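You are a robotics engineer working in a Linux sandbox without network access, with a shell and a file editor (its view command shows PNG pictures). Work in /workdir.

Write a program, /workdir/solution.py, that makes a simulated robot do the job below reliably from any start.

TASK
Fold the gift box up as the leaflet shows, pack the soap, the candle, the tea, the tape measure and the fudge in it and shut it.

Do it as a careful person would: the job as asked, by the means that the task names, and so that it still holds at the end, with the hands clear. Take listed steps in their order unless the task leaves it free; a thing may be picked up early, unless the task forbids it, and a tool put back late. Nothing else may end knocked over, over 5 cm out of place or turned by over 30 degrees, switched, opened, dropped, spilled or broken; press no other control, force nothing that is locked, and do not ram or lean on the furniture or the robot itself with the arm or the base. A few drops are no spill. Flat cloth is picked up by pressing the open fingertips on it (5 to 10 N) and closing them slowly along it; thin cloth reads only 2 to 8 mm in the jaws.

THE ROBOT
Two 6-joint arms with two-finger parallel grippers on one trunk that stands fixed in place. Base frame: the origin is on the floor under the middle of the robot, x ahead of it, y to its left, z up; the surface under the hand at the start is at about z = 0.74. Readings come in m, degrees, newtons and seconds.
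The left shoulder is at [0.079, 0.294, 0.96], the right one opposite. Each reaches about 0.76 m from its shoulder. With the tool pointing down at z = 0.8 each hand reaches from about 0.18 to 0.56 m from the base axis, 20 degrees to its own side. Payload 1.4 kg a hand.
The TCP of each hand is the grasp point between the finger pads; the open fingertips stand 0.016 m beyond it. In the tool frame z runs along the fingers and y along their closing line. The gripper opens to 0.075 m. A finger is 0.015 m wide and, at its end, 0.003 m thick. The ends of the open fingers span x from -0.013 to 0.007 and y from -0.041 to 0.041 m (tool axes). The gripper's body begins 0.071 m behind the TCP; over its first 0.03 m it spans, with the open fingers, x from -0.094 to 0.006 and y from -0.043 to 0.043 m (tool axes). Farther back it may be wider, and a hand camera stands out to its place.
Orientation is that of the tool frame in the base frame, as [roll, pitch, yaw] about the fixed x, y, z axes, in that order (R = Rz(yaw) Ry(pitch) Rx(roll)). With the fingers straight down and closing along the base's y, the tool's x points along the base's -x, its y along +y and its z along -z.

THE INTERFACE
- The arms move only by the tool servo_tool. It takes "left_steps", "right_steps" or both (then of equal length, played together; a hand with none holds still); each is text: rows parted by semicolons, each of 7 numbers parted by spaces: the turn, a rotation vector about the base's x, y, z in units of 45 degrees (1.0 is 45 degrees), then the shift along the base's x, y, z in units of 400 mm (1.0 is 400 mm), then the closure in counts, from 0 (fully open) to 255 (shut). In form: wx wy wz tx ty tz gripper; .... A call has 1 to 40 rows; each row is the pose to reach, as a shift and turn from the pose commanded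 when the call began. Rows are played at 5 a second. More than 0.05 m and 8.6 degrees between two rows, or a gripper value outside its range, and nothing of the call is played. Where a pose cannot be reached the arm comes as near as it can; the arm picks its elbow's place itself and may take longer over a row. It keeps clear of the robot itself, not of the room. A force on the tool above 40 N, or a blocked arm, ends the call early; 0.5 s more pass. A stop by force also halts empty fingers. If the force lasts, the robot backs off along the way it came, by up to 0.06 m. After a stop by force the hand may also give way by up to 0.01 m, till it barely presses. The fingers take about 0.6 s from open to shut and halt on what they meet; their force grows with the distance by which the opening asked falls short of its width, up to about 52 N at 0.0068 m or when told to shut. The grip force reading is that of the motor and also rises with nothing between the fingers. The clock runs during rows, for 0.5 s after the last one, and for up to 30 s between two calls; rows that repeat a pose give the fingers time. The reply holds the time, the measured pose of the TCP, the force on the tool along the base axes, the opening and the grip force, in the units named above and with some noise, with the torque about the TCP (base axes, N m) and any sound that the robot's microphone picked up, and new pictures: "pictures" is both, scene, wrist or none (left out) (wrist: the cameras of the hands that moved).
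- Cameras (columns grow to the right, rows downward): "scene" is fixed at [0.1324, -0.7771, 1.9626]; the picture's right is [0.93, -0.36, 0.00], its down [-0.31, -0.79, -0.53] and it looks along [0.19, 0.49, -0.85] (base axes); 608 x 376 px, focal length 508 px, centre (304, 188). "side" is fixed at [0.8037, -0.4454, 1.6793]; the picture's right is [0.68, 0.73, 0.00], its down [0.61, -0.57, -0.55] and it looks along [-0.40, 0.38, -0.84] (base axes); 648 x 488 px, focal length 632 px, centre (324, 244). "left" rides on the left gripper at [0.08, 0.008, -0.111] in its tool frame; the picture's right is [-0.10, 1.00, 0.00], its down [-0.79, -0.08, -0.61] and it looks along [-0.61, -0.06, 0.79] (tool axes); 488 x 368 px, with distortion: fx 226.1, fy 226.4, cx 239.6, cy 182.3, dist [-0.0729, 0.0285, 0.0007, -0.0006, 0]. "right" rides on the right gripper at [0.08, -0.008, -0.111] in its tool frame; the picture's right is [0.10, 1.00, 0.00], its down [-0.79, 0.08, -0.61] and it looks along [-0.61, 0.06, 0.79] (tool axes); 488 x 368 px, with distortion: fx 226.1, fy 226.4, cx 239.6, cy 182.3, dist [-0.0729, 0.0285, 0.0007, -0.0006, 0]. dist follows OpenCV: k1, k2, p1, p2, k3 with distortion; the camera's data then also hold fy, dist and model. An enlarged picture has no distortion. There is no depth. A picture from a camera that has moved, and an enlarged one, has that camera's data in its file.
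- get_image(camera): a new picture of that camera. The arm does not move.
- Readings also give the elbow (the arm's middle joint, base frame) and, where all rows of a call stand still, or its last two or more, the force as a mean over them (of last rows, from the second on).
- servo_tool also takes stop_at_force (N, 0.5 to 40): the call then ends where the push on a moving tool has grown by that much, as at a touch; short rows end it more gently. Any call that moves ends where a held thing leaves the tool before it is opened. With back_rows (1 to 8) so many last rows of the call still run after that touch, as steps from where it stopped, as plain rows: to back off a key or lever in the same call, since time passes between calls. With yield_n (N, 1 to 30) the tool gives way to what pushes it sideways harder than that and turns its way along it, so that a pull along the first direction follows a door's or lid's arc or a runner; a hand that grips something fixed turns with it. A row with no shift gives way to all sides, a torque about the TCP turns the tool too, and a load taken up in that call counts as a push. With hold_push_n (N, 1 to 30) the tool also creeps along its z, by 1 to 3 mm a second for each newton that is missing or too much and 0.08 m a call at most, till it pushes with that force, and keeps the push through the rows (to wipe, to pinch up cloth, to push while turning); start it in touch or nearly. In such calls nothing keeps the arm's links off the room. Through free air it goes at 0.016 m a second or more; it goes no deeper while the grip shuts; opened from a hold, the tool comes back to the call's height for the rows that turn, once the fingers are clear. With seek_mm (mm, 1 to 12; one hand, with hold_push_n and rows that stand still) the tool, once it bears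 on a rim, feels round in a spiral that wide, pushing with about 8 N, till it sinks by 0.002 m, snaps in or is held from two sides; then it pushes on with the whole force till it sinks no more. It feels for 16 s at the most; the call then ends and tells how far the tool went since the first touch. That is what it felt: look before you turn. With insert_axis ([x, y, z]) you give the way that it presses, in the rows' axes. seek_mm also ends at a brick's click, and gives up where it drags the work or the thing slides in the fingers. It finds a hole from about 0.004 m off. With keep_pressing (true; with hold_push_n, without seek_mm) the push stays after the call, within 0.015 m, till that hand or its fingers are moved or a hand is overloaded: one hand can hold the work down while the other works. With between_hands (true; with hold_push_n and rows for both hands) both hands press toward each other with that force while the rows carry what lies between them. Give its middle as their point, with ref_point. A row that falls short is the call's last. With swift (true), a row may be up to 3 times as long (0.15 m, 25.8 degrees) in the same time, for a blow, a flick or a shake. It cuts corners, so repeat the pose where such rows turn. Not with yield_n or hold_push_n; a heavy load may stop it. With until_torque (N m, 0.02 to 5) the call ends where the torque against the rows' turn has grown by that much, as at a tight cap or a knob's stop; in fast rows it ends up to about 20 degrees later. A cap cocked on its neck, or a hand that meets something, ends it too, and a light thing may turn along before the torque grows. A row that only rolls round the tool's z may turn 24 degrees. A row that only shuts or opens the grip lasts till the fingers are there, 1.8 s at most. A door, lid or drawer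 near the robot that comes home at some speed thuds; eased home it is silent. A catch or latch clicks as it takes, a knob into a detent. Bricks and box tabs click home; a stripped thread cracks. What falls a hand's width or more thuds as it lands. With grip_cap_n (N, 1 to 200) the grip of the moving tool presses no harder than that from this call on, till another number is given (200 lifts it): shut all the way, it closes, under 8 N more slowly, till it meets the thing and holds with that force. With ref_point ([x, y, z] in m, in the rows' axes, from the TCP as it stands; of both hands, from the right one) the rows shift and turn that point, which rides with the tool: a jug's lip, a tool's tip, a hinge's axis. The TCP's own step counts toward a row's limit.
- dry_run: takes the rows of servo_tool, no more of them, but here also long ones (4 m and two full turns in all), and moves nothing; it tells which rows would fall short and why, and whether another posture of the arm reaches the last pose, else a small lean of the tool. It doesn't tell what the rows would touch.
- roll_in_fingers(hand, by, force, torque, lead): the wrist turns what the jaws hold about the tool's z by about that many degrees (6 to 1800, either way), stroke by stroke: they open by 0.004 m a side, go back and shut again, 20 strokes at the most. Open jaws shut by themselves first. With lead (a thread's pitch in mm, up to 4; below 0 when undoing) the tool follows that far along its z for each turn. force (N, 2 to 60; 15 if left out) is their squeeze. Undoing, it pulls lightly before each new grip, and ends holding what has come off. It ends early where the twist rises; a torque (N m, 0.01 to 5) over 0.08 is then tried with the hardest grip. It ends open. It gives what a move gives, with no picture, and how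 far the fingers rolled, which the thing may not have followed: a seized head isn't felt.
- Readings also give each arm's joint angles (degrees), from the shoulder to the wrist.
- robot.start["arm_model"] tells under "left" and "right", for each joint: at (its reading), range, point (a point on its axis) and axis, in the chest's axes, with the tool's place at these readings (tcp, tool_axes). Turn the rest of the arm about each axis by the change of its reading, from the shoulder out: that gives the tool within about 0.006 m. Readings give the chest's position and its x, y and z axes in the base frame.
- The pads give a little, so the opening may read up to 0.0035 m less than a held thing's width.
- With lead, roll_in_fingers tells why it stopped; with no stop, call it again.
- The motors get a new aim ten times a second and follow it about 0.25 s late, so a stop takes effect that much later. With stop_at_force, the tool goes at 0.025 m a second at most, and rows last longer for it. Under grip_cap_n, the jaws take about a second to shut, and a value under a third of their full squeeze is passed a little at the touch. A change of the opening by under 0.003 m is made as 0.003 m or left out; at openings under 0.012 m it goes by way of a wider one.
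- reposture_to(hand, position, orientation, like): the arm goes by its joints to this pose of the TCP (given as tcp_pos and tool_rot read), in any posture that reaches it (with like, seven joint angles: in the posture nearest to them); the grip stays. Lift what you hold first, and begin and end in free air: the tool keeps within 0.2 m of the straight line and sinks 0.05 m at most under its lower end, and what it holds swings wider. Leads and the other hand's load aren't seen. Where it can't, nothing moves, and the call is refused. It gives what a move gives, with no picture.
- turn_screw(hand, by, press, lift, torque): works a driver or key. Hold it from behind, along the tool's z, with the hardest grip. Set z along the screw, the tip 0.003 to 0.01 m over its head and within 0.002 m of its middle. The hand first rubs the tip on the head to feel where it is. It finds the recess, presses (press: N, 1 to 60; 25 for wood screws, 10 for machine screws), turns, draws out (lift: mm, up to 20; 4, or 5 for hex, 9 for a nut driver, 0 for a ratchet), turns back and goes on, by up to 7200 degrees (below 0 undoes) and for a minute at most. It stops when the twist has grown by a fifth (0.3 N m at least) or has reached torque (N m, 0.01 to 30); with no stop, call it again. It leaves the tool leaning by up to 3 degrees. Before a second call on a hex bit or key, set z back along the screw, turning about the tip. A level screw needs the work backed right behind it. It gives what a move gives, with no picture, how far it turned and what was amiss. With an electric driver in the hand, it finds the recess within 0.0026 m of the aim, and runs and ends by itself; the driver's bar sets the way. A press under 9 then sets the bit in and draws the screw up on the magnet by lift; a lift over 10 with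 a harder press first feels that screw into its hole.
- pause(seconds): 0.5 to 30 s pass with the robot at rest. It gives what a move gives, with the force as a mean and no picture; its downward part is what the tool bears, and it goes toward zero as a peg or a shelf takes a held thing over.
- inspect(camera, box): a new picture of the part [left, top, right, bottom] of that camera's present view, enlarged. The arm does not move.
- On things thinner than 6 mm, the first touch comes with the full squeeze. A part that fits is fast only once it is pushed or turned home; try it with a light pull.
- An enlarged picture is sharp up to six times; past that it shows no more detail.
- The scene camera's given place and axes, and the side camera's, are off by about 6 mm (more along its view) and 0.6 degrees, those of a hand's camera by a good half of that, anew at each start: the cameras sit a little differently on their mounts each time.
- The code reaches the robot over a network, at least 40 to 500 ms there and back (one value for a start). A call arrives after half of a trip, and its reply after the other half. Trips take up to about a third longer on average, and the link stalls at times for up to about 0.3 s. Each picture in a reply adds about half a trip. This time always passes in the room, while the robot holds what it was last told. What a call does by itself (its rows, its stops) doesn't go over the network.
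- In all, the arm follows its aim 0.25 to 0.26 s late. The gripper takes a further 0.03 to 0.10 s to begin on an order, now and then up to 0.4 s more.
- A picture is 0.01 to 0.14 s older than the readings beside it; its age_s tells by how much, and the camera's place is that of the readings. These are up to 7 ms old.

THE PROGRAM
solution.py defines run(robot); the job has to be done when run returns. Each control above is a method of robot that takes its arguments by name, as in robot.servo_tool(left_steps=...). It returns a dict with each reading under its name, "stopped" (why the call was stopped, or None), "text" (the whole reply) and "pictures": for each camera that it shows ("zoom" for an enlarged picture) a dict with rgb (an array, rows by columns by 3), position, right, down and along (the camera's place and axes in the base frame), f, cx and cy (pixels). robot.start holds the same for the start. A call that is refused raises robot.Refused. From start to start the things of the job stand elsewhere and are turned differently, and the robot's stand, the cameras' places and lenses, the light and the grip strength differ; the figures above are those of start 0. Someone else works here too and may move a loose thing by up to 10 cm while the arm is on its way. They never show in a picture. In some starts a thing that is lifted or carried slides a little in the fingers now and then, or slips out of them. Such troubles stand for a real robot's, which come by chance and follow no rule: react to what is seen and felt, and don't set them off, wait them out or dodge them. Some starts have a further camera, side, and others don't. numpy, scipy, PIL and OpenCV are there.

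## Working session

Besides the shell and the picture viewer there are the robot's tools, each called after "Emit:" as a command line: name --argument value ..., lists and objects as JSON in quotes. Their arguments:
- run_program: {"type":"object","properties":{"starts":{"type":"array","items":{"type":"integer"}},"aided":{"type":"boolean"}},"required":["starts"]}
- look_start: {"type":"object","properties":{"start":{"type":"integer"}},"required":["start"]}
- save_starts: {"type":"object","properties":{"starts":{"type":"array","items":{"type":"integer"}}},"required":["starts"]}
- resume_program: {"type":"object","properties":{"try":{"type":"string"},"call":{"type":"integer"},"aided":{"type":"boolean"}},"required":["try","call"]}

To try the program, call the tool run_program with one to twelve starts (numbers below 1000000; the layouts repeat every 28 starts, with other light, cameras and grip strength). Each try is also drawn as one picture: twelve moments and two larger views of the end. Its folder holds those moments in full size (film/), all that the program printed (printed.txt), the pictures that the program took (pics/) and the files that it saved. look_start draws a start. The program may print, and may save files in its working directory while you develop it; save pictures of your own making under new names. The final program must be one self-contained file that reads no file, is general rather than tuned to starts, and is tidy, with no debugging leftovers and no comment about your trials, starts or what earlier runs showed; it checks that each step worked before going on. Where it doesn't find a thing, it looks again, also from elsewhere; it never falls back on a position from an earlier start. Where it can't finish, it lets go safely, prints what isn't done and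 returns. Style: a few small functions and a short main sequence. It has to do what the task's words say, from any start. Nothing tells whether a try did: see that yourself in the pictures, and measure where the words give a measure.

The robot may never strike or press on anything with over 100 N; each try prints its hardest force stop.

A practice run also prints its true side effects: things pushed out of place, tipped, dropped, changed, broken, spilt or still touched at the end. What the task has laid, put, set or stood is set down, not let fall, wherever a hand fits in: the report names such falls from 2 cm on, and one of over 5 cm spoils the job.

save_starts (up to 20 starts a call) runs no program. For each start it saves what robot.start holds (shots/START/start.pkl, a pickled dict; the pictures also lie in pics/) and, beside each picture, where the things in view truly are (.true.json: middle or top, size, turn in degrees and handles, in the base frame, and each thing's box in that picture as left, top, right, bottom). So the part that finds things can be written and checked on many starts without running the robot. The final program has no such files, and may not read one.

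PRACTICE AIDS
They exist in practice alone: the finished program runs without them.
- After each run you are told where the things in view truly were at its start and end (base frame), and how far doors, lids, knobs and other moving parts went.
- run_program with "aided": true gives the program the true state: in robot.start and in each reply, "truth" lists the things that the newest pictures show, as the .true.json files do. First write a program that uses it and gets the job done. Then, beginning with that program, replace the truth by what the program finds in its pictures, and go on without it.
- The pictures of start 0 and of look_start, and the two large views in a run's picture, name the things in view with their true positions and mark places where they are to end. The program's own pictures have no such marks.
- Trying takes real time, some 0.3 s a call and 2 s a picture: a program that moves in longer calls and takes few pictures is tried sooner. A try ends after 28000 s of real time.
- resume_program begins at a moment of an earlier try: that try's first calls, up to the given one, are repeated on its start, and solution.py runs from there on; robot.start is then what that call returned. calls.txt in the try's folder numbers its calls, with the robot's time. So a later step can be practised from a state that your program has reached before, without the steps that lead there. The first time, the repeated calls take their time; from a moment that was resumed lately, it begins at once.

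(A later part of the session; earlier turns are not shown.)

```bash
cd /workdir; cat dev/box.py dev/things.py dev/view.py
```

```text
# ---------------------------------------------------------------- the box


def mirrored(points):
    return [(-x, y) for x, y in points[::-1]]


def both(*points):
    return list(points) + mirrored(points)


# The flat blank in mm, x to the box's right and y toward the lid: parent, hinge, outward heading, outline.
PANELS = {
    'base': (None, (0, 0), 90, both((86.5, -91.7), (86.5, 91.6))),
    'FW': ('base', (0, -91.7), -90, both((88, -140.5), (88, -91.7))),
    'WT': ('FW', (0, -140.5), -90, both((85, -147.4), (87, -140.5))),
    'IW': ('WT', (0, -147.4), -90, both((32, -196), (33, -199), (64, -199), (65, -196), (81, -196), (84.5, -147.4))),
    'BW': ('base', (0, 91.6), 90, both((88, 91.6), (88, 140.7))),
    'LID': ('BW', (0, 140.7), 90, both((82, 140.7), (82, 313.6))),
    'LF': ('LID', (0, 313.6), 90, both((78, 313.6), (66, 354))),
    'RS': ('base', (86.5, 0), 0, [(86.5, -90), (135.6, -90), (135.6, 90), (86.5, 90)]),
    'RFE': ('RS', (112, -88), -90, [(90, -150), (124, -150), (134, -130), (134, -88), (90, -88)]),
    'RBE': ('RS', (112, 88), 90, [(90, 88), (134, 88), (134, 125), (124, 146), (90, 146)]),
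    'RLW': ('LID', (82, 242), 0, [(82, 147), (96, 152), (110, 168), (122, 192), (122, 292), (82, 308)]),
}
PANELS.update({'L' + name[1:]: (parent.replace('RS', 'LS'), (-x, y), 180 - way, mirrored(shape))
               for name, (parent, (x, y), way, shape) in PANELS.items() if name[0] == 'R'})
CARD = .003
HINGES = {name: planar(x / 1000, y / 1000, way - 90) @ shift(z=CARD / 2) for name, (_, (x, y), way, _) in PANELS.items()}
SHAPES = {name: apply(inv(HINGES[name]), vec(*np.transpose(p[3]) / 1000, CARD / 2)) for name, p in PANELS.items()}
WIDTH = dict({name: shape[:, 1].max() for name, shape in SHAPES.items()}, IW=.0486)
BALANCE = (0, .062, 0)
CREASE = .29


def folded(angles):
    """Each panel's frame in the box's: on its crease, x along that, y out along the panel, z to its inside."""
    out = {'base': HINGES['base']}
    for name, (parent, *_) in list(PANELS.items())[1:]:
        out[name] = out[parent] @ inv(HINGES[parent]) @ HINGES[name] @ spin('x', angles[name])
    return out


def rim(angles, step=.02, without=()):
    """Points along the edges of all panels."""
    return np.vstack([apply(T, np.linspace(a, b, 1 + int(norm(b - a) / step), endpoint=False))
                      for name, T in folded(angles).items() if name not in without
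                      for a, b in zip(SHAPES[name], np.roll(SHAPES[name], -1, 0))])


# ---------------------------------------------------------------- the things to pack

HEIGHT = .02


class Thing:
    """Size, corner radii, turn of symmetry, colours against the wood's, grip force, and the place in the box with the hand's lean there."""

    def __init__(self, length, width, corners, alike, colours, squeeze, slot):
        self.length, self.width, self.alike, self.colours, self.squeeze, self.slot = length, width, alike, colours, squeeze, slot
        arcs = [shift(x * (length / 2 - r), y * (width / 2 - r)) @ spin('z', 90 * k + np.arange(0, 91, 30)) @ shift(r)
                for k, ((x, y), r) in enumerate(zip(((1, 1), (-1, 1), (-1, -1), (1, -1)), np.broadcast_to(corners, 4)))]
        corners = np.concatenate(arcs + arcs[:1])[:17, :3, 3]
        run = np.r_[0, np.cumsum(norm(np.diff(corners, axis=0)))]
        self.outline = vec(*(np.interp(np.linspace(0, run[-1], 32, endpoint=False), run, c) for c in corners.T))
        self.radius = norm(corners).max()


THINGS = {'tape measure': Thing(.05, .048, (.02, .01, .004, .012), 90, [(.05, -.9, .1, .5)], 14, (.048, .003, 0, 0)),
          'candle': Thing(.054, .054, .027, 15, [(-.135, .235, .06, .05), (.25, -.7, .17, .5)], 14, (.007, .051, 90, 0)),
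          'fudge': Thing(.072, .036, .001, 180, [(.75, .22, .5, .25)], 6, (.036, -.051, 0, -7)),
          'tea': Thing(.066, .048, .001, 180, [(-.15, .13, .08, .07)], 10, (-.04, -.045, 0, -7)),
          'soap': Thing(.07, .045, .001, 180, [(-.02, .56, .13, .2)], 12, (-.049, .02, 90, 7))}


# ---------------------------------------------------------------- pictures


def white_balance(rgb):
    """Gains that make the table's wood come out grey."""
    smooth = cv2.blur(rgb.astype(np.float32), (7, 7)) + 1
    ratio = (smooth / smooth[..., 1:2]).reshape(-1, 3)
    wood = (ratio[:, 2] < .82 * np.percentile(ratio[:, 2], 85)) & (smooth[..., 1].ravel() > 50)
    return 1 / np.median(ratio[wood], 0)


def ramp(value, low, high):
    return np.clip((value - low) / (high - low), 0, 1)


def camera_pose(picture):
    return pose(picture['position'], Rotation.from_matrix(np.transpose([picture[k] for k in ('right', 'down', 'along')])).as_matrix())


class View:
    """A picture with its colours sorted: how teal, how wood-coloured and how bright each pixel is."""

    def __init__(self, camera, picture, gains, q=None):
        self.camera, self.q, self.given, self.size = camera, q, camera_pose(picture), np.array(picture['rgb'].shape[1::-1])
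        self.lens = np.array([[picture['f'], 0, picture['cx']], [0, picture.get('fy', picture['f']), picture['cy']], [0, 0, 1]])
        self.dist = np.array(picture.get('dist', np.zeros(5)), float)
        self.rgb = cv2.GaussianBlur(picture['rgb'].astype(np.float32) * gains, (0, 0), .7) + 2
        r, g, b = cv2.split(self.rgb)
        self.redness, self.blueness, self.green = np.log(r / g), np.log(b / g), g
        self.maps = cv2.merge([g - r, 1.38 * g - b, g])
        self.teal = ramp((g - r) / (g + 10), .25, .4)
        self.warm = ramp((1.38 * g - b) / (g + 60), .08, .16)

    def like(self, redness, blueness, red_spread, blue_spread):
        return ramp(np.hypot((self.redness - redness) / red_spread, (self.blueness - blueness) / blue_spread), 1.2, .8).astype(np.float32)

    def project(self, C, P):
        x, y, z = np.moveaxis(apply(inv(C), P), -1, 0)
        x, y = (np.where(z > .02, v / np.maximum(z, .02), 9).clip(-9, 9) for v in (x, y))
        k1, k2, p1, p2, _ = self.dist
        r = np.minimum(x * x + y * y, 2.5)
        k = 1 + r * (k1 + r * k2)
        return vec(x * k + 2 * p1 * x * y + p2 * (r + 2 * x * x), y * k + 2 * p2 * x * y + p1 * (r + 2 * y * y)) * self.lens.diagonal()[:2] + self.lens[:2, 2]

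    def rays(self, C, uv):
        xy = cv2.undistortPoints(np.float64(uv).reshape(-1, 1, 2), self.lens, self.dist)[:, 0]
        return np.c_[xy, np.ones(len(xy))] @ C[:3, :3].T


def sample(image, uv):
    """The image's values at these pixel positions; 0 outside it."""
    flat = np.zeros((-(-uv[..., 0].size // 1024), 1024, 2), np.float32)
    flat.reshape(-1, 2)[:uv[..., 0].size] = uv.reshape(-1, 2)
    values = cv2.remap(image, flat, None, cv2.INTER_LINEAR)
    return values.reshape((-1,) + image.shape[2:])[:uv[..., 0].size].reshape(uv.shape[:-1] + image.shape[2:])
```

```bash
cd /workdir; cat dev/sight.py dev/find.py dev/look.py
```

```text
# ---------------------------------------------------------------- fitting the box, and the robot's own errors, to pictures

NAMES = list(PANELS)
STAND, SCENE, BOX, ANGLES, WOBBLE = slice(0, 3), slice(27, 33), slice(33, 36), slice(36, 36 + len(NAMES)), slice(-6, None)
OFFSET = {'left': slice(3, 9), 'right': slice(15, 21)}
MOUNT = {'left': slice(9, 15), 'right': slice(21, 27)}
SPREAD = np.r_[.015, .02, .02, ([.02, .02, .02, .04, .04, .04] + [.003, .003, .006] + [.007] * 3) * 2, [.015] * 3, [.015] * 3,
               .02, .02, 3, [.01] * len(NAMES), [.002] * 6]
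RANGE = {'FW': 110, 'IW': 93, 'BW': 110, 'LID': 110}


def blank_map():
    """Which panel covers each half millimetre of the flat blank, counted from 1."""
    image = np.zeros((1400, 700), np.uint8)
    for k, name in enumerate(NAMES):
        cv2.fillPoly(image, [np.int32(np.round((np.array(PANELS[name][3]) + (175, 250)) * 2))], k + 1)
    return image


BLANK = blank_map()


def panel_at(P):
    i, j = (np.clip(np.round((P[..., k] + low) * 2000), 0, size - 1).astype(int) for k, low, size in ((1, .25, 1400), (0, .175, 700)))
    return BLANK[i, j].astype(int) - 1


def edge_marks(step=.005):
    """Points on the panels' edges: panel, place and direction in its frame, and whether the card is cut there."""
    marks = []
    for k, name in enumerate(NAMES):
        for a, b in zip(SHAPES[name], np.roll(SHAPES[name], -1, 0)):
            n, along = int(norm(b - a) / step), (b - a) / norm(b - a)
            for p in a + np.outer((np.arange(n) + .5) / max(n, 1), b - a):
                marks.append((k, p, along, panel_at(apply(HINGES[name], p + .001 * np.cross(along, (0, 0, 1)))) < 0))
    return [np.array(part) for part in zip(*marks)]


MARK_PANEL, MARK_PLACE, MARK_ALONG, MARK_CUT = edge_marks()


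def family(name):
    return [name] + [child for other in NAMES if PANELS[other][0] == name for child in family(other)]


def stand_pose(x):
    return shift(.3, 0, x[..., 0]) @ pose(R=rot('x', x[..., 1]) @ rot('y', x[..., 2])) @ shift(-.3, 0, -.74)


def panel_poses(x):
    angles = dict(zip(NAMES, np.moveaxis(x[..., ANGLES], -1, 0)))
    frames = folded({**angles, 'WT': angles['IW']})
    return planar(*np.moveaxis(x[..., BOX], -1, 0))[..., None, :, :] @ np.stack(np.broadcast_arrays(*frames.values()), -3)


class Sight:
    """A Kalman filter on the errors of the arms and cameras, the box's place and the angles of its creases."""

    def __init__(self, start):
        self.x, self.P = np.zeros(len(SPREAD)), np.diag(SPREAD ** 2)
        self.mounts = {hand: inv(fk(hand, joints(hand, start))) @ camera_pose(start['pictures'][hand]) for hand in SIDE}

    def loosen(self, part, spread):
        self.P[part, part] += np.diag(np.broadcast_to(spread, self.x[part].shape) ** 2)

    def camera(self, view, x=None):
        x = self.x if x is None else x
        if view.camera == 'scene':
            at = pose(view.given[:3, 3] - (0, 0, .74))
            return at @ twist(x[..., SCENE] + x[..., WOBBLE] * (1, 1, 1, .3, .3, .3)) @ pose(R=view.given[:3, :3])
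        q = view.q + x[..., OFFSET[view.camera]] + x[..., WOBBLE]
        return stand_pose(x) @ fk(view.camera, q) @ self.mounts[view.camera] @ twist(x[..., MOUNT[view.camera]])

    def edges(self, view, x, marks, face=None):
        """Where the marks show on the faces that look at the camera, the outward direction there, and which faces those are."""
        C, F = self.camera(view, x), panel_poses(x)
        if face is None:
            face = np.sign(((C[..., None, :3, 3] - F[..., :3, 3]) * F[..., :3, 2]).sum(-1))[..., MARK_PANEL[marks]]
        F = F[..., MARK_PANEL[marks], :3, :]
        P, along = F[..., 3] + face[..., None] * CARD / 2 * F[..., 2], 0
        for k in (0, 1):
            P, along = P + F[..., k] * MARK_PLACE[marks, k, None], along + F[..., k] * MARK_ALONG[marks, k, None]
        uv = view.project(C, P)
        way = view.project(C, P + .001 * along) - uv
        return uv, way[..., ::-1] * (-1, 1) * (face / (norm(way) + 1e-9))[..., None], face

    def first_hit(self, view, x, uv):
        """The panel that is seen at each pixel, or -1."""
        C, F = self.camera(view, x), panel_poses(x)
        eye, rays = apply(inv(F), C[:3, 3])[:, None], view.rays(C, uv) @ F[:, :3, :3]
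        depth = (np.sign(eye[..., 2]) * CARD / 2 - eye[..., 2]) / (rays[..., 2] + 1e-12)
        hits = panel_at(apply(np.array(list(HINGES.values())), eye + depth[..., None] * rays)) == np.arange(len(F))[:, None]
        return np.where((hits & (depth > 0)).any(0), np.where(hits & (depth > 0), depth, 9).argmin(0), -1)

    def in_view(self, view, x, without=()):
        """The marks where teal should be seen to end, and whether the table or only the card's cut edge lies beyond."""
        marks = np.flatnonzero(~np.isin(MARK_PANEL, [NAMES.index(name) for name in without]))
        uv, out, face = self.edges(view, x, marks)
        cut = ((self.edges(view, x, marks, -face)[0] - uv) * out).sum(-1) * MARK_CUT[marks]
        free = self.first_hit(view, x, uv + 3 * out) < 0
        keep = (self.first_hit(view, x, uv - 1.5 * out) == MARK_PANEL[marks]) & (free | (cut > 1.2))
        keep &= ((uv > 4) & (uv < view.size - 5)).all(-1)
        return marks[keep], free[keep]

    def absorb(self, view, without=()):
        """Move the estimate till the marks lie on the picture's edges. Counts for each panel the marks that fit and those belied."""
        self.x[WOBBLE] = self.P[WOBBLE] = self.P[:, WOBBLE] = 0
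        self.loosen(WOBBLE, SPREAD[WOBBLE])
        x, steps, known = self.x, np.sqrt(self.P.diagonal()) * 1e-3, np.linalg.inv(self.P)
        for shrink in (1, .7, .5, .3, .2, .1, .05, 0):
            marks, free = self.in_view(view, x, without)
            uv, out, face = self.edges(view, x, marks)
            H = ((self.edges(view, x + np.diag(steps), marks, face)[0] - uv) * out).sum(-1).T / steps
            reach = np.minimum(2 * np.sqrt((H @ self.P * H).sum(1)), 40) * shrink + 1.5
            miss, found = edge_near(view, uv, out, reach)
            step = 0 * x
            for _ in range(4):
                weight = found / (1.2 + reach / 1.5) ** 2 / (1 + ((miss - H @ step) / (.4 + reach / 4)) ** 2)
                P = np.linalg.inv(known + H.T * weight @ H)
                step = self.x - x + P @ (H.T @ (weight * (miss + H @ (x - self.x))))
            x = x + step
        self.x, self.P = x, P
        fits = found & (abs(miss - H @ step) < 1.3)
        belied = ~fits & ((sample(view.warm, uv - 3 * out) > .7) | (free & (sample(view.teal, uv + 3 * out) > .7)))
        view.x, view.fits, view.belied = x, marks[fits], marks[belied]
        return np.array([np.bincount(MARK_PANEL[marks[which]], minlength=len(NAMES)) for which in (fits, belied)])

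    def absorb_tips(self, views):
        """Learn how a hand's camera sits from where it shows the open fingertips."""
        def shown(x):
            return views[0].project(self.mounts[views[0].camera] @ twist(x[..., MOUNT[views[0].camera]]), [(.0065, y, .016) for y in (-.0395, .0395)])
        image, uv = np.median([view.green for view in views], 0), shown(self.x)
        miss = ([tip_near(image, p) for p in uv] - uv).ravel()
        H = (shown(self.x + 1e-6 * np.eye(len(self.x))) - uv).reshape(-1, 4).T / 1e-6
        trust = np.linalg.inv(H @ self.P @ H.T + .16 * np.eye(4))
        log('  tips', miss, miss @ trust @ miss)
        if miss @ trust @ miss < 40:
            gain = self.P @ H.T @ trust
            self.x, self.P = self.x + gain @ miss, self.P - gain @ H @ self.P

    def scan(self, views, name):
        """Set a crease to the angle at which the most of the edges beyond it show."""
        k, marks = ANGLES.start + NAMES.index(name), np.flatnonzero(np.isin(MARK_PANEL, [NAMES.index(part) for part in family(name)]))
        angles = np.arange(-4, RANGE.get(name, 150), .5 if name in ('IW', 'BW', 'LID') else 1)
        score = -4 * np.minimum(abs(angles - self.x[k]) / 25, 1)
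        for view in views:
            X = np.tile(view.x, (len(angles), 1))
            X[:, ANGLES], X[:, k] = self.x[ANGLES], angles
            uv, out, _ = self.edges(view, X, marks)
            beyond = np.maximum(sample(view.warm, uv + out), sample(view.warm, uv + 2.5 * out))
            score += (sample(view.teal, uv - 2 * out) * beyond - sample(view.warm, uv - 2.5 * out)).sum(-1)
        self.x[k] = angles[score.argmax()]

    def follow(self, views, turned):
        """Fit the box by the panels that were left alone, find the turned ones, and fit it all together."""
        P = self.P.copy()
        if turned:
            for view in views:
                self.absorb(view, [part for name in turned for part in family(name)])
            for name in turned:
                self.scan(views, name)
            self.P = P
        return sum(self.absorb(view) for view in views)


def edge_near(view, uv, out, reach):
    """How far outward of each point teal gives way to wood or a cut edge, and whether it does within reach."""
    s = np.arange(-np.ceil(1.5 * reach.max(initial=1)) - 5, np.ceil(1.5 * reach.max(initial=1)) + 5.1, .5)
    teal, yellow, green = np.moveaxis(sample(view.maps, uv[:, None] + s[:, None] * out[:, None]), -1, 0)

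    def at(values, d):
        return values[:, 10 + d:len(s) - 10 + d]
    light = at(green, -4) + 10
    drop = (at(teal, -2) - at(teal, 2)) / light
    real = (at(teal, -4) > .3 * light) & (np.max([at(yellow, d) for d in (2, 4, 6, 9)], 0) > .1 * light) & (at(green, 10) > 0)
    peak = real & (drop > .12) & (drop >= np.roll(drop, 1, 1)) & (drop >= np.roll(drop, -1, 1))
    s = s[10:-10]
    worth = np.where(peak & (abs(s) <= 1.5 * reach[:, None]), np.minimum(drop, .35) * np.exp(-(s / reach[:, None]) ** 2), 0)
    k, rows = worth.argmax(1).clip(1, len(s) - 2), np.arange(len(uv))
    a, b, c = (drop[rows, k + d] for d in (-1, 0, 1))
    return s[k] + .25 * np.clip((a - c) / np.minimum(a - 2 * b + c, -1e-6), -1, 1), worth.max(1, initial=0) > 0


def tip_near(image, uv):
    """The top of the dark wedge near a pixel."""
    X, Y = np.meshgrid(uv[0] + np.arange(-14, 14, .2), uv[1] + np.arange(-12, 20, .2))
    patch = sample(image, vec(X, Y))
    parts = cv2.connectedComponents(np.uint8(patch < (np.percentile(patch[-25:], 8) + np.median(patch[:50])) / 2))[1]
    finger = parts == parts[-1, patch[-1].argmin()]
    top = finger.any(1).argmax()
    return X[top:top + 10][finger[top:top + 10]].mean(), Y[top, 0]


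# ---------------------------------------------------------------- finding things on the table

RANDOM = np.random.default_rng(0)


def narrow(score, guesses, jitters, size):
    """The best (x, y, turn) and its score, by breeding ever closer guesses from the best ones."""
    for jitter in jitters:
        top = guesses[np.argsort(-score(planar(*guesses.T)))[:25]]
        guesses = np.vstack([top, np.repeat(top, 20, 0) + RANDOM.normal(size=(500, 3)) * (jitter, jitter, 57 * jitter / size)])
    scores = score(planar(*guesses.T))
    return guesses[scores.argmax()], scores.max()


def scatter(middle, spread, n):
    return middle + RANDOM.uniform(-1, 1, (n, 3)) * spread


def search_box(sight, view, spread):
    """The box pose that lays the most of the model's rim on teal."""
    inward = MARK_PLACE + .008 * np.cross((0, 0, 1), MARK_ALONG)
    P = apply(inv(planar(*sight.x[BOX])) @ panel_poses(sight.x)[MARK_PANEL], inward[:, None])[::8, 0]
    C, image = sight.camera(view), view.teal - view.warm
    return narrow(lambda B: sample(image, view.project(C, apply(B, P))).mean(-1), scatter(sight.x[BOX], spread, 10000), (.02, .01, .005, .002), .2)


def search_thing(sight, view, name, allowed, floor=0.):
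    """Where a thing's shape is best filled with its colours and set off from what is round it, and how well, from 0 to 1."""
    thing, C = THINGS[name], sight.camera(view)
    mask = cv2.morphologyEx(np.max([view.like(*colour) for colour in thing.colours], 0), cv2.MORPH_CLOSE, np.ones((3, 3)))
    seeds = np.argwhere(cv2.blur(view.like(*thing.colours[-1]), (2, 2)) > .7)[:, ::-1]
    rays = view.rays(C, seeds) if len(seeds) else np.zeros((0, 3))
    seeds = (C[:3, 3] + rays * (floor + HEIGHT / 2 - C[2, 3]) / rays[:, 2:])[rays[:, 2] < -.1]
    seeds = seeds[allowed(seeds)]
    if len(seeds) < 10:
        return np.eye(4), 0
    image = cv2.GaussianBlur(mask, (0, 0), 1)
    inside = np.vstack([thing.outline * part + (0, 0, floor + z) for part, z in ((.95, .001), (.95, HEIGHT), (.75, HEIGHT))])

    def score(T):
        uv = view.project(C, apply(T, inside))
        middle = uv.mean(-2, keepdims=True)
        return sample(image, uv).mean(-1) - sample(image, middle + 1.9 * (uv[:, :64] - middle)).mean(-1)
    guesses = scatter(seeds[RANDOM.integers(len(seeds), size=1500)] * (1, 1, 0), (.02, .02, 180), 1500)
    place, fit = narrow(score, guesses, (.005, .002, .001, .0004), thing.radius)
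    return planar(*place), fit


def on_table(sight, views, P):
    """For points of the table's plane, how many views more show wood there than something grey or white."""
    votes = 0
    for view in views:
        image = view.like(0, 0, .13, .16) - view.like(-.15, .3, .12, .11)
        image[int(.42 * len(image)):][view.green[int(.42 * len(image)):] < 75] = 0
        votes = votes + sample(image, view.project(sight.camera(view), P.reshape(-1, 3))).reshape(P.shape[:-1])
    return votes


def find_table(sight, views):
    """The table's near edge and its right and left end."""
    def start(axis, along, across):
        P = vec(*(along[:, None], across)[::1 - 2 * axis], 0)
        return along[np.argmin(np.cumsum(on_table(sight, views, P).sum(1)))]
    edge = start(0, np.arange(.1, .45, .002), np.arange(-.5, .5, .02))
    return edge, [start(1, side * np.arange(.9, .4, -.004), edge + np.arange(.04, .3, .01)) for side in (-1, 1)]


def find_leaflet(sight, views, edge):
    """The foot of the leaflet, with y away from the robot, and how well it stands out."""
    foot = np.linspace(-.2, .2, 21)
    white, wood = vec(foot, .012, 0), np.vstack([vec(foot, -.012, 0), vec([[-.235], [.235]], np.linspace(0, .02, 6), 0).reshape(-1, 3)])

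    def score(T):
        return on_table(sight, views, apply(T, wood)).clip(-1, 1).mean(-1) - on_table(sight, views, apply(T, white)).clip(-1, 1).mean(-1)
    place, fit = narrow(score, scatter((edge + .45, 0, -90), (.17, .45, 30), 6000), (.015, .006, .003), .2)
    return planar(*place), fit / 2


# ---------------------------------------------------------------- looking


def picture(job, camera, about=None):
    """A new view from a camera; of the scene camera, enlarged round these points if any are given."""
    if about is None:
        shot = job.robot.get_image(camera=camera)['pictures'][camera]
    else:
        uv = job.scene.project(job.sight.camera(job.scene), about)
        corners = np.clip([uv.min(0) - 12, uv.max(0) + 12], 0, job.scene.size).ravel()
        shot = job.robot.inspect(camera=camera, box=[int(v) for v in corners])['pictures']['zoom']
    if camera not in job.gains:
        job.gains[camera] = white_balance(shot['rgb'])
    view = View(camera, shot, job.gains[camera])
    if camera in SIDE:
        view.q = ik(camera, view.given @ inv(job.sight.mounts[camera])) + job.arms[camera].bent() - job.arms[camera].q
    keep_view(job, view, shot)
    return view


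def swing_arms(job, degrees):
    """Swing both arms, tucked up high, so far out to their sides."""
    job.play_together({hand: [(T, WIDE, FREE) for T in arm.place(np.linspace(arm.solve(arm.goal), np.radians([SIDE[hand] * degrees, 0, -8, -6, 0, 0]), 7))]
                       for hand, arm in job.arms.items()})


def calibrate(job, view):
    """Learn from a view of the flat blank how the arm and the camera are off. If the blank has been moved, it is sought anew."""
    sight = job.sight
    before = sight.x.copy(), sight.P.copy()
    for lost in (False, True):
        if lost:
            sight.x[BOX] = search_box(sight, view, (.15, .15, 40))[0]
            sight.loosen(BOX, (.02, .02, 3))
        fits, belied = sight.absorb(view).sum(1)
        log('  cal', view.camera, fits, belied, sight.x[BOX], 'wob', np.round(sight.x[WOBBLE] * 1000, 1))
        if belied <= .15 * fits:
            break
        sight.x, sight.P = before[0].copy(), before[1].copy()
    job.box = planar(*sight.x[BOX])
    for hand, arm in job.arms.items():
        arm.correct(stand_pose(sight.x), sight.x[OFFSET[hand]].copy())


def viewpoints(job, hand, view, count=6):
    """Hand poses, as unlike each other as can be, from which the camera sees much of the blank's edge."""
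    arm, n = job.arms[hand], 3000
    p = apply(job.box, BALANCE) + RANDOM.uniform((-.3, -.35, .085), (.1, .35, .17), (n, 3))
    T = upright(hand, p) @ spin('x', RANDOM.uniform(-30, 30, n)) @ spin('y', RANDOM.uniform(-25, 25, n)) @ spin('z', RANDOM.uniform(-100, 100, n))
    T = T[ease(job, hand, T, WIDE) > 9]
    uv = view.project(T @ inv(TIP) @ job.sight.mounts[hand], apply(job.box, rim(job.angles))[panel_at(rim(job.angles) * 1.04) < 0])
    shown = ((uv > 10) & (uv < (478, 165))).all(-1).sum(-1)
    T = T[shown >= .55 * shown.max()]
    q, chosen = arm.solve(T), [0]
    for _ in range(count):
        chosen.append(norm((q[:, None] - q[chosen]) * (1.5, 2, 2, 1.5, 1.5, 1)).min(1).argmax())
    chosen, here = chosen[1:], arm.q
    while chosen:
        k = chosen.pop(abs(q[chosen] - here).max(1).argmin())
        here = q[k]
        yield T[k]


def survey(job):
    """Find the blank, the table, the leaflet and the things, and calibrate both arms on the blank."""
    sight, views = job.sight, []
    for degrees in (5, -32, 45):
        swing_arms(job, degrees)
        views += [picture(job, hand) for hand in SIDE]
    swing_arms(job, 75)
    job.scene = picture(job, 'scene')
    sight.x[BOX] = .45, 0, 0
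    for view in [job.scene] + views[:4]:
        sight.x[BOX], fit = search_box(sight, view, (.3, .45, 180))
        if fit > .85:
            break
    else:
        raise Trouble('the flat box is nowhere to be seen')
    for view in [job.scene] + views[:4]:
        calibrate(job, view)
    for hand, view in zip(SIDE, views):
        job.edge, job.ends = find_table(sight, views)
        job.leaflet, _ = find_leaflet(sight, views[:4], job.edge)
        own = [view for view in views if view.camera == hand]
        for T in viewpoints(job, hand, view):
            travel(job, hand, T)
            own.append(picture(job, hand))
            calibrate(job, own[-1])
        sight.absorb_tips(own)
        rest(job, hand)
    calibrate(job, picture(job, 'scene', apply(job.box, rim(job.angles))))
    job.square = 180 if abs(heading(job.box)) > 90 else 0
    job.front = 'left' if job.square else 'right'
```

```bash
cd /workdir; cat dev/plan.py dev/slide.py dev/fold.py
```

```text
# ---------------------------------------------------------------- what is in the way

BOARD = np.array([[-.2, -.46, .83], [.187, .46, .9]])
SAFE = .085
TUCKED = np.radians([0, 0, 5, -35, 0, 0])


def hand_blocks(width):
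    """The hand behind its fingertips, as blocks in their frame."""
    half = width / 2
    return np.array([[(-.036, -half - .016, -.06), (.006, half + .016, -.035)],
                     [(-.055, -half - .02, -.086), (.006, half + .02, -.06)],
                     [(-.095, -max(.043, half + .03), -.116), (.006, max(.043, half + .03), -.086)],
                     [(-.076, -.031, -.215), (-.014, .031, -.116)],
                     [(.06, -.024, -.155), (.108, .024, -.115)]])


def hand_points(width):
    return np.array([corner for block in hand_blocks(width) for corner in itertools.product(*block.T)])


def outside(P, block):
    return norm(np.maximum(np.maximum(block[0] - P, P - block[1]), 0))


def arm_points(arm, q, width, as_read=False):
    """Balls that stand for the fingertips, the hand and the arm up to its elbow: centres and radii."""
    F = frames(arm.hand, q) if as_read else [arm.stand @ T for T in frames(arm.hand, q + arm.offset)]
    hand = apply(F[5] @ FLANGE @ TIP, np.vstack([[(0, width / 2, -.01), (0, -width / 2, -.01)], hand_points(width)]))
    links = [apply(F[4], [(0, 0, 0), (.05, 0, 0), (0, 0, .074)]), apply(F[2], [(.18, 0, .06), (.1, 0, .06), (0, 0, 0)])]
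    return np.concatenate([hand] + links, -2), np.r_[np.zeros(hand.shape[-2]), .04, .038, .05, .045, .045, .05]


def off_leaflet(job, P):
    u, v, z = np.moveaxis(apply(inv(job.leaflet), P), -1, 0)
    return np.maximum(abs(u) - .22, .3 * z - v)


def off_things(job, P):
    """How far points lie from the things on the table, where they are low enough to meet them."""
    gap = np.ones(P.shape[:-1])
    for name, T in job.things.items():
        gap = np.minimum(gap, norm(P[..., :2] - T[:2, 3]) - THINGS[name].radius)
    return np.where(P[..., 2] < .035, gap, 1)


def room(job, hand, q, width):
    """How far the arm keeps from the robot's board and the leaflet; below 0 too where it meets the table or a thing."""
    P, r = arm_points(job.arms[hand], q, width)
    gap = (off_leaflet(job, P) - .015 - r).min(-1)
    near = (P[..., 0] - r).min(-1) < BOARD[1, 0] + .05
    gap[near] = np.minimum(gap[near], (outside(arm_points(job.arms[hand], q[near], width, True)[0], BOARD) - r).min(-1))
    gap[gap <= 0] = -1
    return np.where(((P[..., 2] - r)[..., 2:].min(-1) < .002) | (off_things(job, P[..., 2:-6, :]).min(-1) < 0), -1, gap)


def between_arms(job, q):
    (A, ra), (B, rb) = (arm_points(job.arms[hand], q[hand], job.arms[hand].width) for hand in SIDE)
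    return (norm(A[..., :, None, :] - B[..., None, :, :]) - ra[:, None] - rb).min((-1, -2))


def ease(job, hand, T, width=.03, force=0):
    """How freely the arm takes these poses and presses down there: the degrees left to its joints, or 2 mm of room for each."""
    q = job.arms[hand].solve(T)
    score = leeway(q)
    able = score > 0
    score[able] = np.minimum(score[able], room(job, hand, q[able], width) / .002 + 4)
    if force:
        give, strain = giving(hand, q[able], down(force))
        score[able] = np.minimum(score[able], np.minimum(leeway(q[able] + give) + 2, 60 * (1.1 - strain)))
    return score


def clear_of_box(T, width, points):
    P = apply(inv(T), points)
    return min(outside(P, block).min() for block in hand_blocks(width))


def travel(job, hand, T, width=None, height=SAFE):
    """Go by the joints to a pose in free air, high over the table on the way and tucked in if need be."""
    arm = job.arms[hand]
    start, end = arm.solve(arm.goal), arm.solve(T)
    width = arm.width if width is None else width
    routes = []
    for via in ([], [np.r_[(start[0] + end[0]) / 2, TUCKED[1:]]], [np.r_[start[0], TUCKED[1:]], np.r_[end[0], TUCKED[1:]]]):
        stops = [start] + via + [end]
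        Q = np.vstack([start] + [np.linspace(a, b, 2 + int(abs(b - a).max() / .1))[1:] for a, b in zip(stops, stops[1:])])
        for _ in range(12):
            P, r = arm_points(arm, Q, WIDE)
            Q[(P[..., 2] - r).min(-1) < height, 1] -= .025
        other = job.arms[OTHER[hand]]
        gap = np.minimum(room(job, hand, Q, WIDE), between_arms(job, {hand: Q, other.hand: other.q}) - .02)
        routes.append((min(gap.min(), gap[0], gap[-1], .03) - min(gap[0], gap[-1], .03) - .002 * len(via), Q))
    Q = max(routes, key=lambda route: route[0])[1]
    arm.trim = FREE
    job.play(hand, [(P, width, FREE) for P in arm.place(Q)] + [(T, width, FREE)])


def rest(job, hand):
    arm = job.arms[hand]
    if arm.push.any():
        back_off(job, hand)
    T = arm.place(np.r_[SIDE[hand] * np.radians(60), TUCKED[1:]])
    if apart(T, arm.goal)[0] > .01:
        travel(job, hand, T)


def back_off(job, hand, width=None, by=0.):
    """Let off any push, open the jaws so far, draw them back and lift them over the box."""
    arm = job.arms[hand]
    width = arm.width if width is None else width
    easing = [(arm.goal, arm.width, arm.push * part) for part in (.6, .3, 0)] + [(arm.goal, width, FREE)]
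    out = arm.goal @ shift(z=-by)
    above = shift(z=max(0, .07 - out[2, 3] + width / 2 * abs(out[2, 1]))) @ out
    job.play(hand, easing + job.line(hand, out, above, step=.015, width=width), grip_cap_n=200)


@contextlib.contextmanager
def attempt(job, hand):
    """Try a move on the box. If the robot is stopped in it, lift the hands clear. Then see what it did."""
    try:
        yield
    except Trouble as trouble:
        log('trying again:', trouble)
        for own, arm in job.arms.items():
            if arm.goal[2, 3] < .065:
                back_off(job, own, min(WIDE, job.opening(own) + .015))
    look_at_box(job, hand)


def upright(hand, p, yaw=None, lean=0., most=35, steady=False):
    """Fingers down on points p, leaning back toward the shoulder as far as the reach asks for; if steady, alike along a track."""
    d = p[..., :2] - SHOULDER[hand][:2]
    way = np.degrees(np.arctan2(d[..., 1], d[..., 0]))
    lean = np.clip((norm(d) - .43 + .5 * p[..., 2]) * 250, lean, most)
    lean = lean.max(0) if steady else lean
    return pose(p) @ spin('z', way) @ spin('y', -lean) @ spin('z', 0 if yaw is None else yaw - way) @ DOWN


# ---------------------------------------------------------------- where to have the box for a step


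class Way:
    """One way to do a step: a hand, its key poses for any box poses, and the box's points that need the table under them."""

    def __init__(self, hand, poses, width=.03, cost=0., rests=(BALANCE,), forces=(), **how):
        self.hand, self.width, self.cost, self.rests, self.forces = hand, width, cost, rests, forces
        self.poses = poses if callable(poses) else lambda B: B[..., None, :, :] @ poses
        self.__dict__.update(how)

    def score(self, job, B):
        score = np.full(len(B), 20.)
        able = apply(B, self.rests)[..., 0].min(-1) > job.edge + .025
        for T, force in itertools.zip_longest(np.moveaxis(self.poses(B), 1, 0), self.forces):
            score[able] = np.minimum(score[able], ease(job, self.hand, T[able], self.width, force))
            able &= score > 0
        return np.where(able, score - self.cost, -99)


def best(job, ways):
    scores = [way.score(job, job.box[None])[0] for way in ways]
    return ways[np.argmax(scores)], max(scores)


def on_the_way(A, B, n=8, part=1):
    """Box poses from A to each of B, turning about the box's balance point."""
    t = np.linspace(0, part, n + 1)
    a, b = apply(A, BALANCE), apply(B, BALANCE)[..., None, :]
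    p = a + t[:, None] * (b - a)
    return planar(p[..., 0], p[..., 1], heading(A) + t * wrap(heading(B) - heading(A))[..., None]) @ shift(y=-BALANCE[1])


def lies_well(job, B):
    P = apply(B, rim(job.angles, .06))
    return ((apply(B, BALANCE)[..., 0] > job.edge + .045) & (off_leaflet(job, P).min(-1) > .03)
            & (off_things(job, P * (1, 1, 0)).min(-1) > .015) & (P[..., 0].min(-1) > .08) & (P[..., 1].min(-1) > job.ends[0]) & (P[..., 1].max(-1) < job.ends[1]))


def find_spot(job, steps):
    """The box pose near the present one that suits all these steps best, as do the poses round it, and how well."""
    x, y, turn = np.meshgrid(job.edge + np.arange(.04, .33, .015), np.arange(-.3, .31, .02), job.square + np.arange(-80, 81, 8))
    B = planar(x.ravel(), y.ravel(), turn.ravel()) @ shift(y=-BALANCE[1])
    score = np.where(lies_well(job, B), 12., -99)
    for ways in steps:
        left = score > 0
        score[left] = np.minimum(score[left], np.max([way.score(job, B[left]) for way in ways], 0))
    around = minimum_filter(score.clip(-3).reshape(x.shape), footprint=generate_binary_structure(3, 1)).ravel()
    score = np.where(score > 0, (score + around) / 2, -99)
    far = norm(apply(B, BALANCE) - apply(job.box, BALANCE)) + abs(wrap(heading(B) - heading(job.box))) * .003
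    top = np.argsort(20 * far - score)[:200]
    k = top[np.argmax((score - 20 * far)[top] - 50 * ~lies_well(job, on_the_way(job.box, B[top])[:, 3:]).all(-1))]
    return B[k], score[k]


# ---------------------------------------------------------------- sliding the box about

SLACK = .012
PRESS_POINTS = ([('base', x, y) for x in (-.04, 0, .04) for y in (-.045, 0, .045)]
                + [('LID', x, y) for x in (-.04, 0, .04) for y in (.03, .085, .13)]
                + [(name, x, .025) for name in ('FW', 'IW', 'LF') for x in (-.045, .045)])


def press_points(job):
    """Points of the box that lie flat on the table, in its frame."""
    frames = folded(job.angles)
    P = np.array([apply(frames[name], (x, y, CARD / 2)) for name, x, y in PRESS_POINTS if frames[name][2, 2] > .998])
    return P[off_things(job, apply(job.box, P)) > .01]


def plan_drag(job, path):
    """A point for each hand to press on, and how many poses of the path they can lead the box through."""
    points = press_points(job)
    P = apply(path, points)
    raised = rim(job.angles)
    raised = raised[raised[:, 2] > .012]
    able, q = {}, {}
    for hand, arm in job.arms.items():
        T = upright(hand, P, most=40, steady=True)
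        q[hand] = arm.solve(T)
        able[hand] = np.minimum(ease(job, hand, T, 0, 15), ease(job, hand, shift(z=.06) @ T, 0)) - 99 * (P[..., 0] < job.edge + .02)
        if len(raised):
            able[hand] -= 99 * np.array([[clear_of_box(tip, 0, apply(B, raised)) < .008 for tip in tips] for B, tips in zip(path, T)])
    gap = between_arms(job, {'left': q['left'][:, :, None], 'right': q['right'][:, None]})
    score = np.minimum(np.minimum(able['left'][:, :, None], able['right'][:, None]), (gap - .03) / .003)
    span = norm(points[:, None] - points)
    score = np.minimum.accumulate(score - 99 * (span < .15))
    n = (score > 1).sum(0)
    i, j = np.unravel_index(np.argmax(10 * n + .5 * np.where(score > 1, score, 10).min(0).clip(0, 10) + 12 * span.clip(0, .3)), n.shape)
    return {'left': points[i], 'right': points[j]}, n[i, j]


def drag(job, tracks, force=16):
    """Press shut fingertips on something flat and lead them along their tracks: they grip it better than the table does."""
    poses = {hand: upright(hand, P, most=40, steady=True) for hand, P in tracks.items()}
    for hand in sorted(poses, key=lambda hand: apart(job.arms[hand].goal, poses[hand][0])[0]):
        travel(job, hand, shift(z=.07) @ poses[hand][0], 0)
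        job.move(hand, shift(z=.008) @ poses[hand][0], step=.02)
    paths = {}
    for hand, T in poses.items():
        way = np.gradient(tracks[hand], axis=0)
        pulls = np.c_[.47 * force * way / (norm(way)[:, None] + .0005), 0 * way]
        paths[hand] = ([(T[0], 0, push) for push in [FREE] + job.arms[hand].pressing(T[0], down(force))]
                       + [(P, 0, down(force) + pull) for P, pull in zip(T, pulls)] + [(T[-1], 0, down(force) + pulls[-1])] * 2
                       + [(T[-1], 0, down(force) * part) for part in (1, .6, .3, 0)]
                       + [(shift(z=z) @ T[-1], 0, FREE) for z in (.01, .03, .05, .07)])
    job.play_together(paths)


def slide_box(job, spot):
    """Slide the box toward the spot with both hands, as far as one hold goes."""
    path = on_the_way(job.box, spot, 10)
    points, n = plan_drag(job, path)
    log('drag %d/11 by' % n, *[I_(p[:2] * 1000) for p in points.values()])
    if n < 2:
        raise Trouble('no hold to slide the box by')
    for hand in SIDE:
        rest(job, hand)
    far = max(norm(apply(path[n - 1], p) - apply(path[0], p)) for p in points.values())
    path, job.box = on_the_way(job.box, path[n - 1], 3 + int(far / .008), 1 + SLACK / (far + .003)), path[n - 1]
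    with attempt(job, 'left'):
        drag(job, {hand: apply(path, p) for hand, p in points.items()})


def arrange(job, steps, later=()):
    """Have the box where these steps can be done, if possible the later ones too, and return the way for each."""
    spot = None
    for _ in range(7):
        ways, scores = zip(*(best(job, ways) for ways in steps()))
        if min(scores) > (5 if spot is None else 2):
            return ways
        if spot is None:
            spot, score = find_spot(job, steps() + list(later))
            if score < 7:
                spot, score = find_spot(job, steps())
            log('spot %s %.0f score %.1f (here %.1f)' % (spot[:2, 3].round(3), heading(spot), score, min(scores)))
            if score < min(scores) + 2 and min(scores) > 0:
                return ways
            if score < 0:
                break
        slide_box(job, spot)
    raise Trouble('found no place for the box that suits the next step')


# ---------------------------------------------------------------- folding a panel up between the fingers

BEND = {'RS': 156, 'LS': 156, 'IW': 45, 'RLW': 167, 'LLW': 167, 'LF': 170}
STANDS = {'RS': 79, 'LS': 79, 'IW': 4.5, 'RLW': 87, 'LLW': 87, 'LF': 87}


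def unit(degrees):
    return np.array([0, np.cos(np.radians(degrees)), np.sin(np.radians(degrees))])


def tilt(job, name):
    return job.angles[name] + job.angles['WT'] * (name == 'IW')


def tilted(name, angle):
    """The angles of the creases that bend when a panel is tilted so far; the inner wall has two."""
    return {'WT': angle / 2, 'IW': angle / 2} if name == 'IW' else {name: angle}


class Straddle:
    """The hand astride a crease, closing across it. Points are in the crease's frame, with y outward and z up."""

    def __init__(self, job, name, along, flip, slant):
        self.name = name
        self.crease = folded({**job.angles, **tilted(name, 0)})[next(iter(tilted(name, 0)))] @ shift(along)
        self.turn = spin('z', 90 - 90 * flip) @ spin('y', -slant)

    def edge(self, angle):
        """The lower corner of the panel's free edge."""
        return (self.name == 'IW') * WIDTH['WT'] * unit(angle / 2) + WIDTH[self.name] * unit(angle) + CARD / 2 * unit(angle - 90)

    def jaws(self, B, inner, lean, opening, *forces):
        """Pose, opening and push, given the inner fingertip's place and the lean toward the inside."""
        H = B @ self.crease
        T = H @ pose(inner + opening / 2 * unit(lean) + (0, 0, .003 * max(0, unit(lean)[2]))) @ spin('x', 180 + lean) @ self.turn
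        return T, opening, FREE + wrench(T, *((apply(H, p), H[:3, :3] @ f) for p, f in forces))


class Stroke(Straddle):
    """One fingertip holds the card down inside a crease, while the other finger brings the panel up and over.

    The panel's edge cannot slide on the pad until it stands steeply to the closing line, so at first the
    hand rolls with it. A flat panel thus rises only a little; the next stroke gets farther round it."""

    def __init__(self, job, name, along, flip, slant, most):
        super().__init__(job, name, along, flip, slant)
        self.start = tilt(job, name)
        self.flat = self.edge(self.start)[2] < .0045
        free = WIDE - self.edge(self.start)[1]
        inside = max(.012, free / 2 - .002) if self.flat else np.clip(free - .008, .012, WIDTH[name] + .008)
        self.inner = np.array([0, -inside, CARD / 2])
        self.steps, most = [], min(most, 30 if self.flat else 90)
        grip = 0 if self.flat else (self.edge(self.start) - self.inner)[2]
        for angle in np.arange(self.start, BEND[name] + 1.75, 3.5):
            span, over = self.edge(angle) - self.inner, .8 * WIDTH[name] * unit(angle) + CARD / 2 * unit(angle - 90) - self.inner
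            rolling = np.degrees(np.arctan2(span[2], span[1]) - np.arcsin(min(1, grip / norm(span))))
            if (rolling > most + 1 and angle - most < 58) or (angle - 90 > most and (inside * unit(most)[2] < .019 or inside < WIDTH[name] * unit(180 - angle)[1] + .005)):
                break
            lean = min(most, max(rolling, angle - 85))
            self.steps.append((angle, lean if angle < 130 else min(lean, np.degrees(np.arctan2(over[2], over[1])))))

    def touch(self, angle, lean):
        """Where the outer finger meets the panel."""
        beyond = (self.edge(angle) - self.inner) @ unit(lean + 90) / (unit(angle) @ unit(lean + 90))
        return self.edge(angle) - unit(angle) * (beyond if angle - 90 > lean else 0)

    def row(self, B, angle, lean, opening=None, force=23):
        outer, bend = self.touch(angle, lean), min(1, (angle - self.start) / 12)
        lift = CREASE / norm(outer) * bend * unit(angle + 90)
        return self.jaws(B, self.inner, lean, opening or (outer - self.inner) @ unit(lean), (outer, lift), (self.inner, (0, -4 * bend, -force) - lift))


def strokes(job, name):
    ways, card = [], rim(job.angles, without=[name, 'IW', 'WT'])
    span = {'RS': .06, 'LS': .06, 'IW': 0}.get(name, .03)
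    for along, flip, slant, most in itertools.product(np.arange(-span, span + .001, .03), (1, -1), (-12, 0, 12), (38, 30)):
        stroke = Stroke(job, name, along if span else -.008 * flip, flip, slant, most)
        steepest = max(stroke.steps, key=lambda step: step[::-1])
        first, last = (stroke.row(np.eye(4), *step, WIDE)[0] for step in (stroke.steps[0], steepest))
        keys = np.array([first, stroke.row(np.eye(4), *steepest)[0], shift(z=.06) @ first, last @ shift(z=-.04)])
        if min(clear_of_box(T, width, card) for T, width in zip(keys, (WIDE, .03, WIDE, WIDE))) > .005:
            cost = abs(along) * 30 + abs(slant) * .2 + (38 - most) * .5
            rests = apply(stroke.crease, [stroke.inner, stroke.edge(0) * stroke.flat])
            ways += [Way(hand, keys, .07, cost, rests, [21, 15], stroke=stroke) for hand in SIDE]
    return ways


def make_stroke(job, name, way):
    hand, stroke, B = way.hand, way.stroke, job.box
    first, last = stroke.steps[0], stroke.steps[-1]
    rows = [stroke.row(B, *step) for step in stroke.steps]
    T, _, push = stroke.row(B, first[0], -1 * stroke.flat, WIDE)
    rest(job, OTHER[hand])
    travel(job, hand, shift(z=.07) @ T, WIDE, height=.06)
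    job.move(hand, shift(z=.009) @ T, step=.012)
    job.settle(hand)
    job.press(hand, T, push)
    note(job, 'pressed %s inside %.0f to %.0f lean %.0f' % (name, -1000 * stroke.inner[1], *last))
    if stroke.flat:
        tight, cap = .014, 18
        closing = [(T, width, push) for width in np.r_[np.linspace(WIDE, rows[0][1], 5), [rows[0][1] - tight] * 5]]
    else:
        tight, cap = .003, 14 if last[0] < 135 else 20
        closing = [stroke.row(B, *first, width) for width in np.linspace(WIDE, rows[0][1], 4)]
        closing += [(rows[0][0], rows[0][1] - .006, rows[0][2])] * 2
    job.play(hand, closing, grip_cap_n=cap)
    note(job, 'closed')
    if job.opening(hand) < rows[0][1] - .01:
        raise Trouble('the finger missed the edge')
    job.play(hand, [(T, width - tight, push) for T, width, push in rows[1:] + rows[-1:] * 4])
    note(job, 'top')
    job.angles.update(tilted(name, .6 * (last[0] - 12 * len(tilted(name, 0)))))
    steepest = max(stroke.steps, key=lambda step: step[::-1])
    undo = rows[:stroke.steps.index(steepest):-2]
    job.play(hand, undo + [stroke.row(B, *steepest, width, 20) for width in np.r_[np.arange(stroke.row(B, *steepest)[1], WIDE, .004), WIDE]])
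    back_off(job, hand, WIDE, .04)


def fold_up(job, name):
    for _ in range(12):
        if tilt(job, name) > STANDS[name]:
            return
        way, = arrange(job, lambda: [strokes(job, name)])
        with attempt(job, way.hand):
            make_stroke(job, name, way)
    raise Trouble('the %s does not stay up' % name)
```

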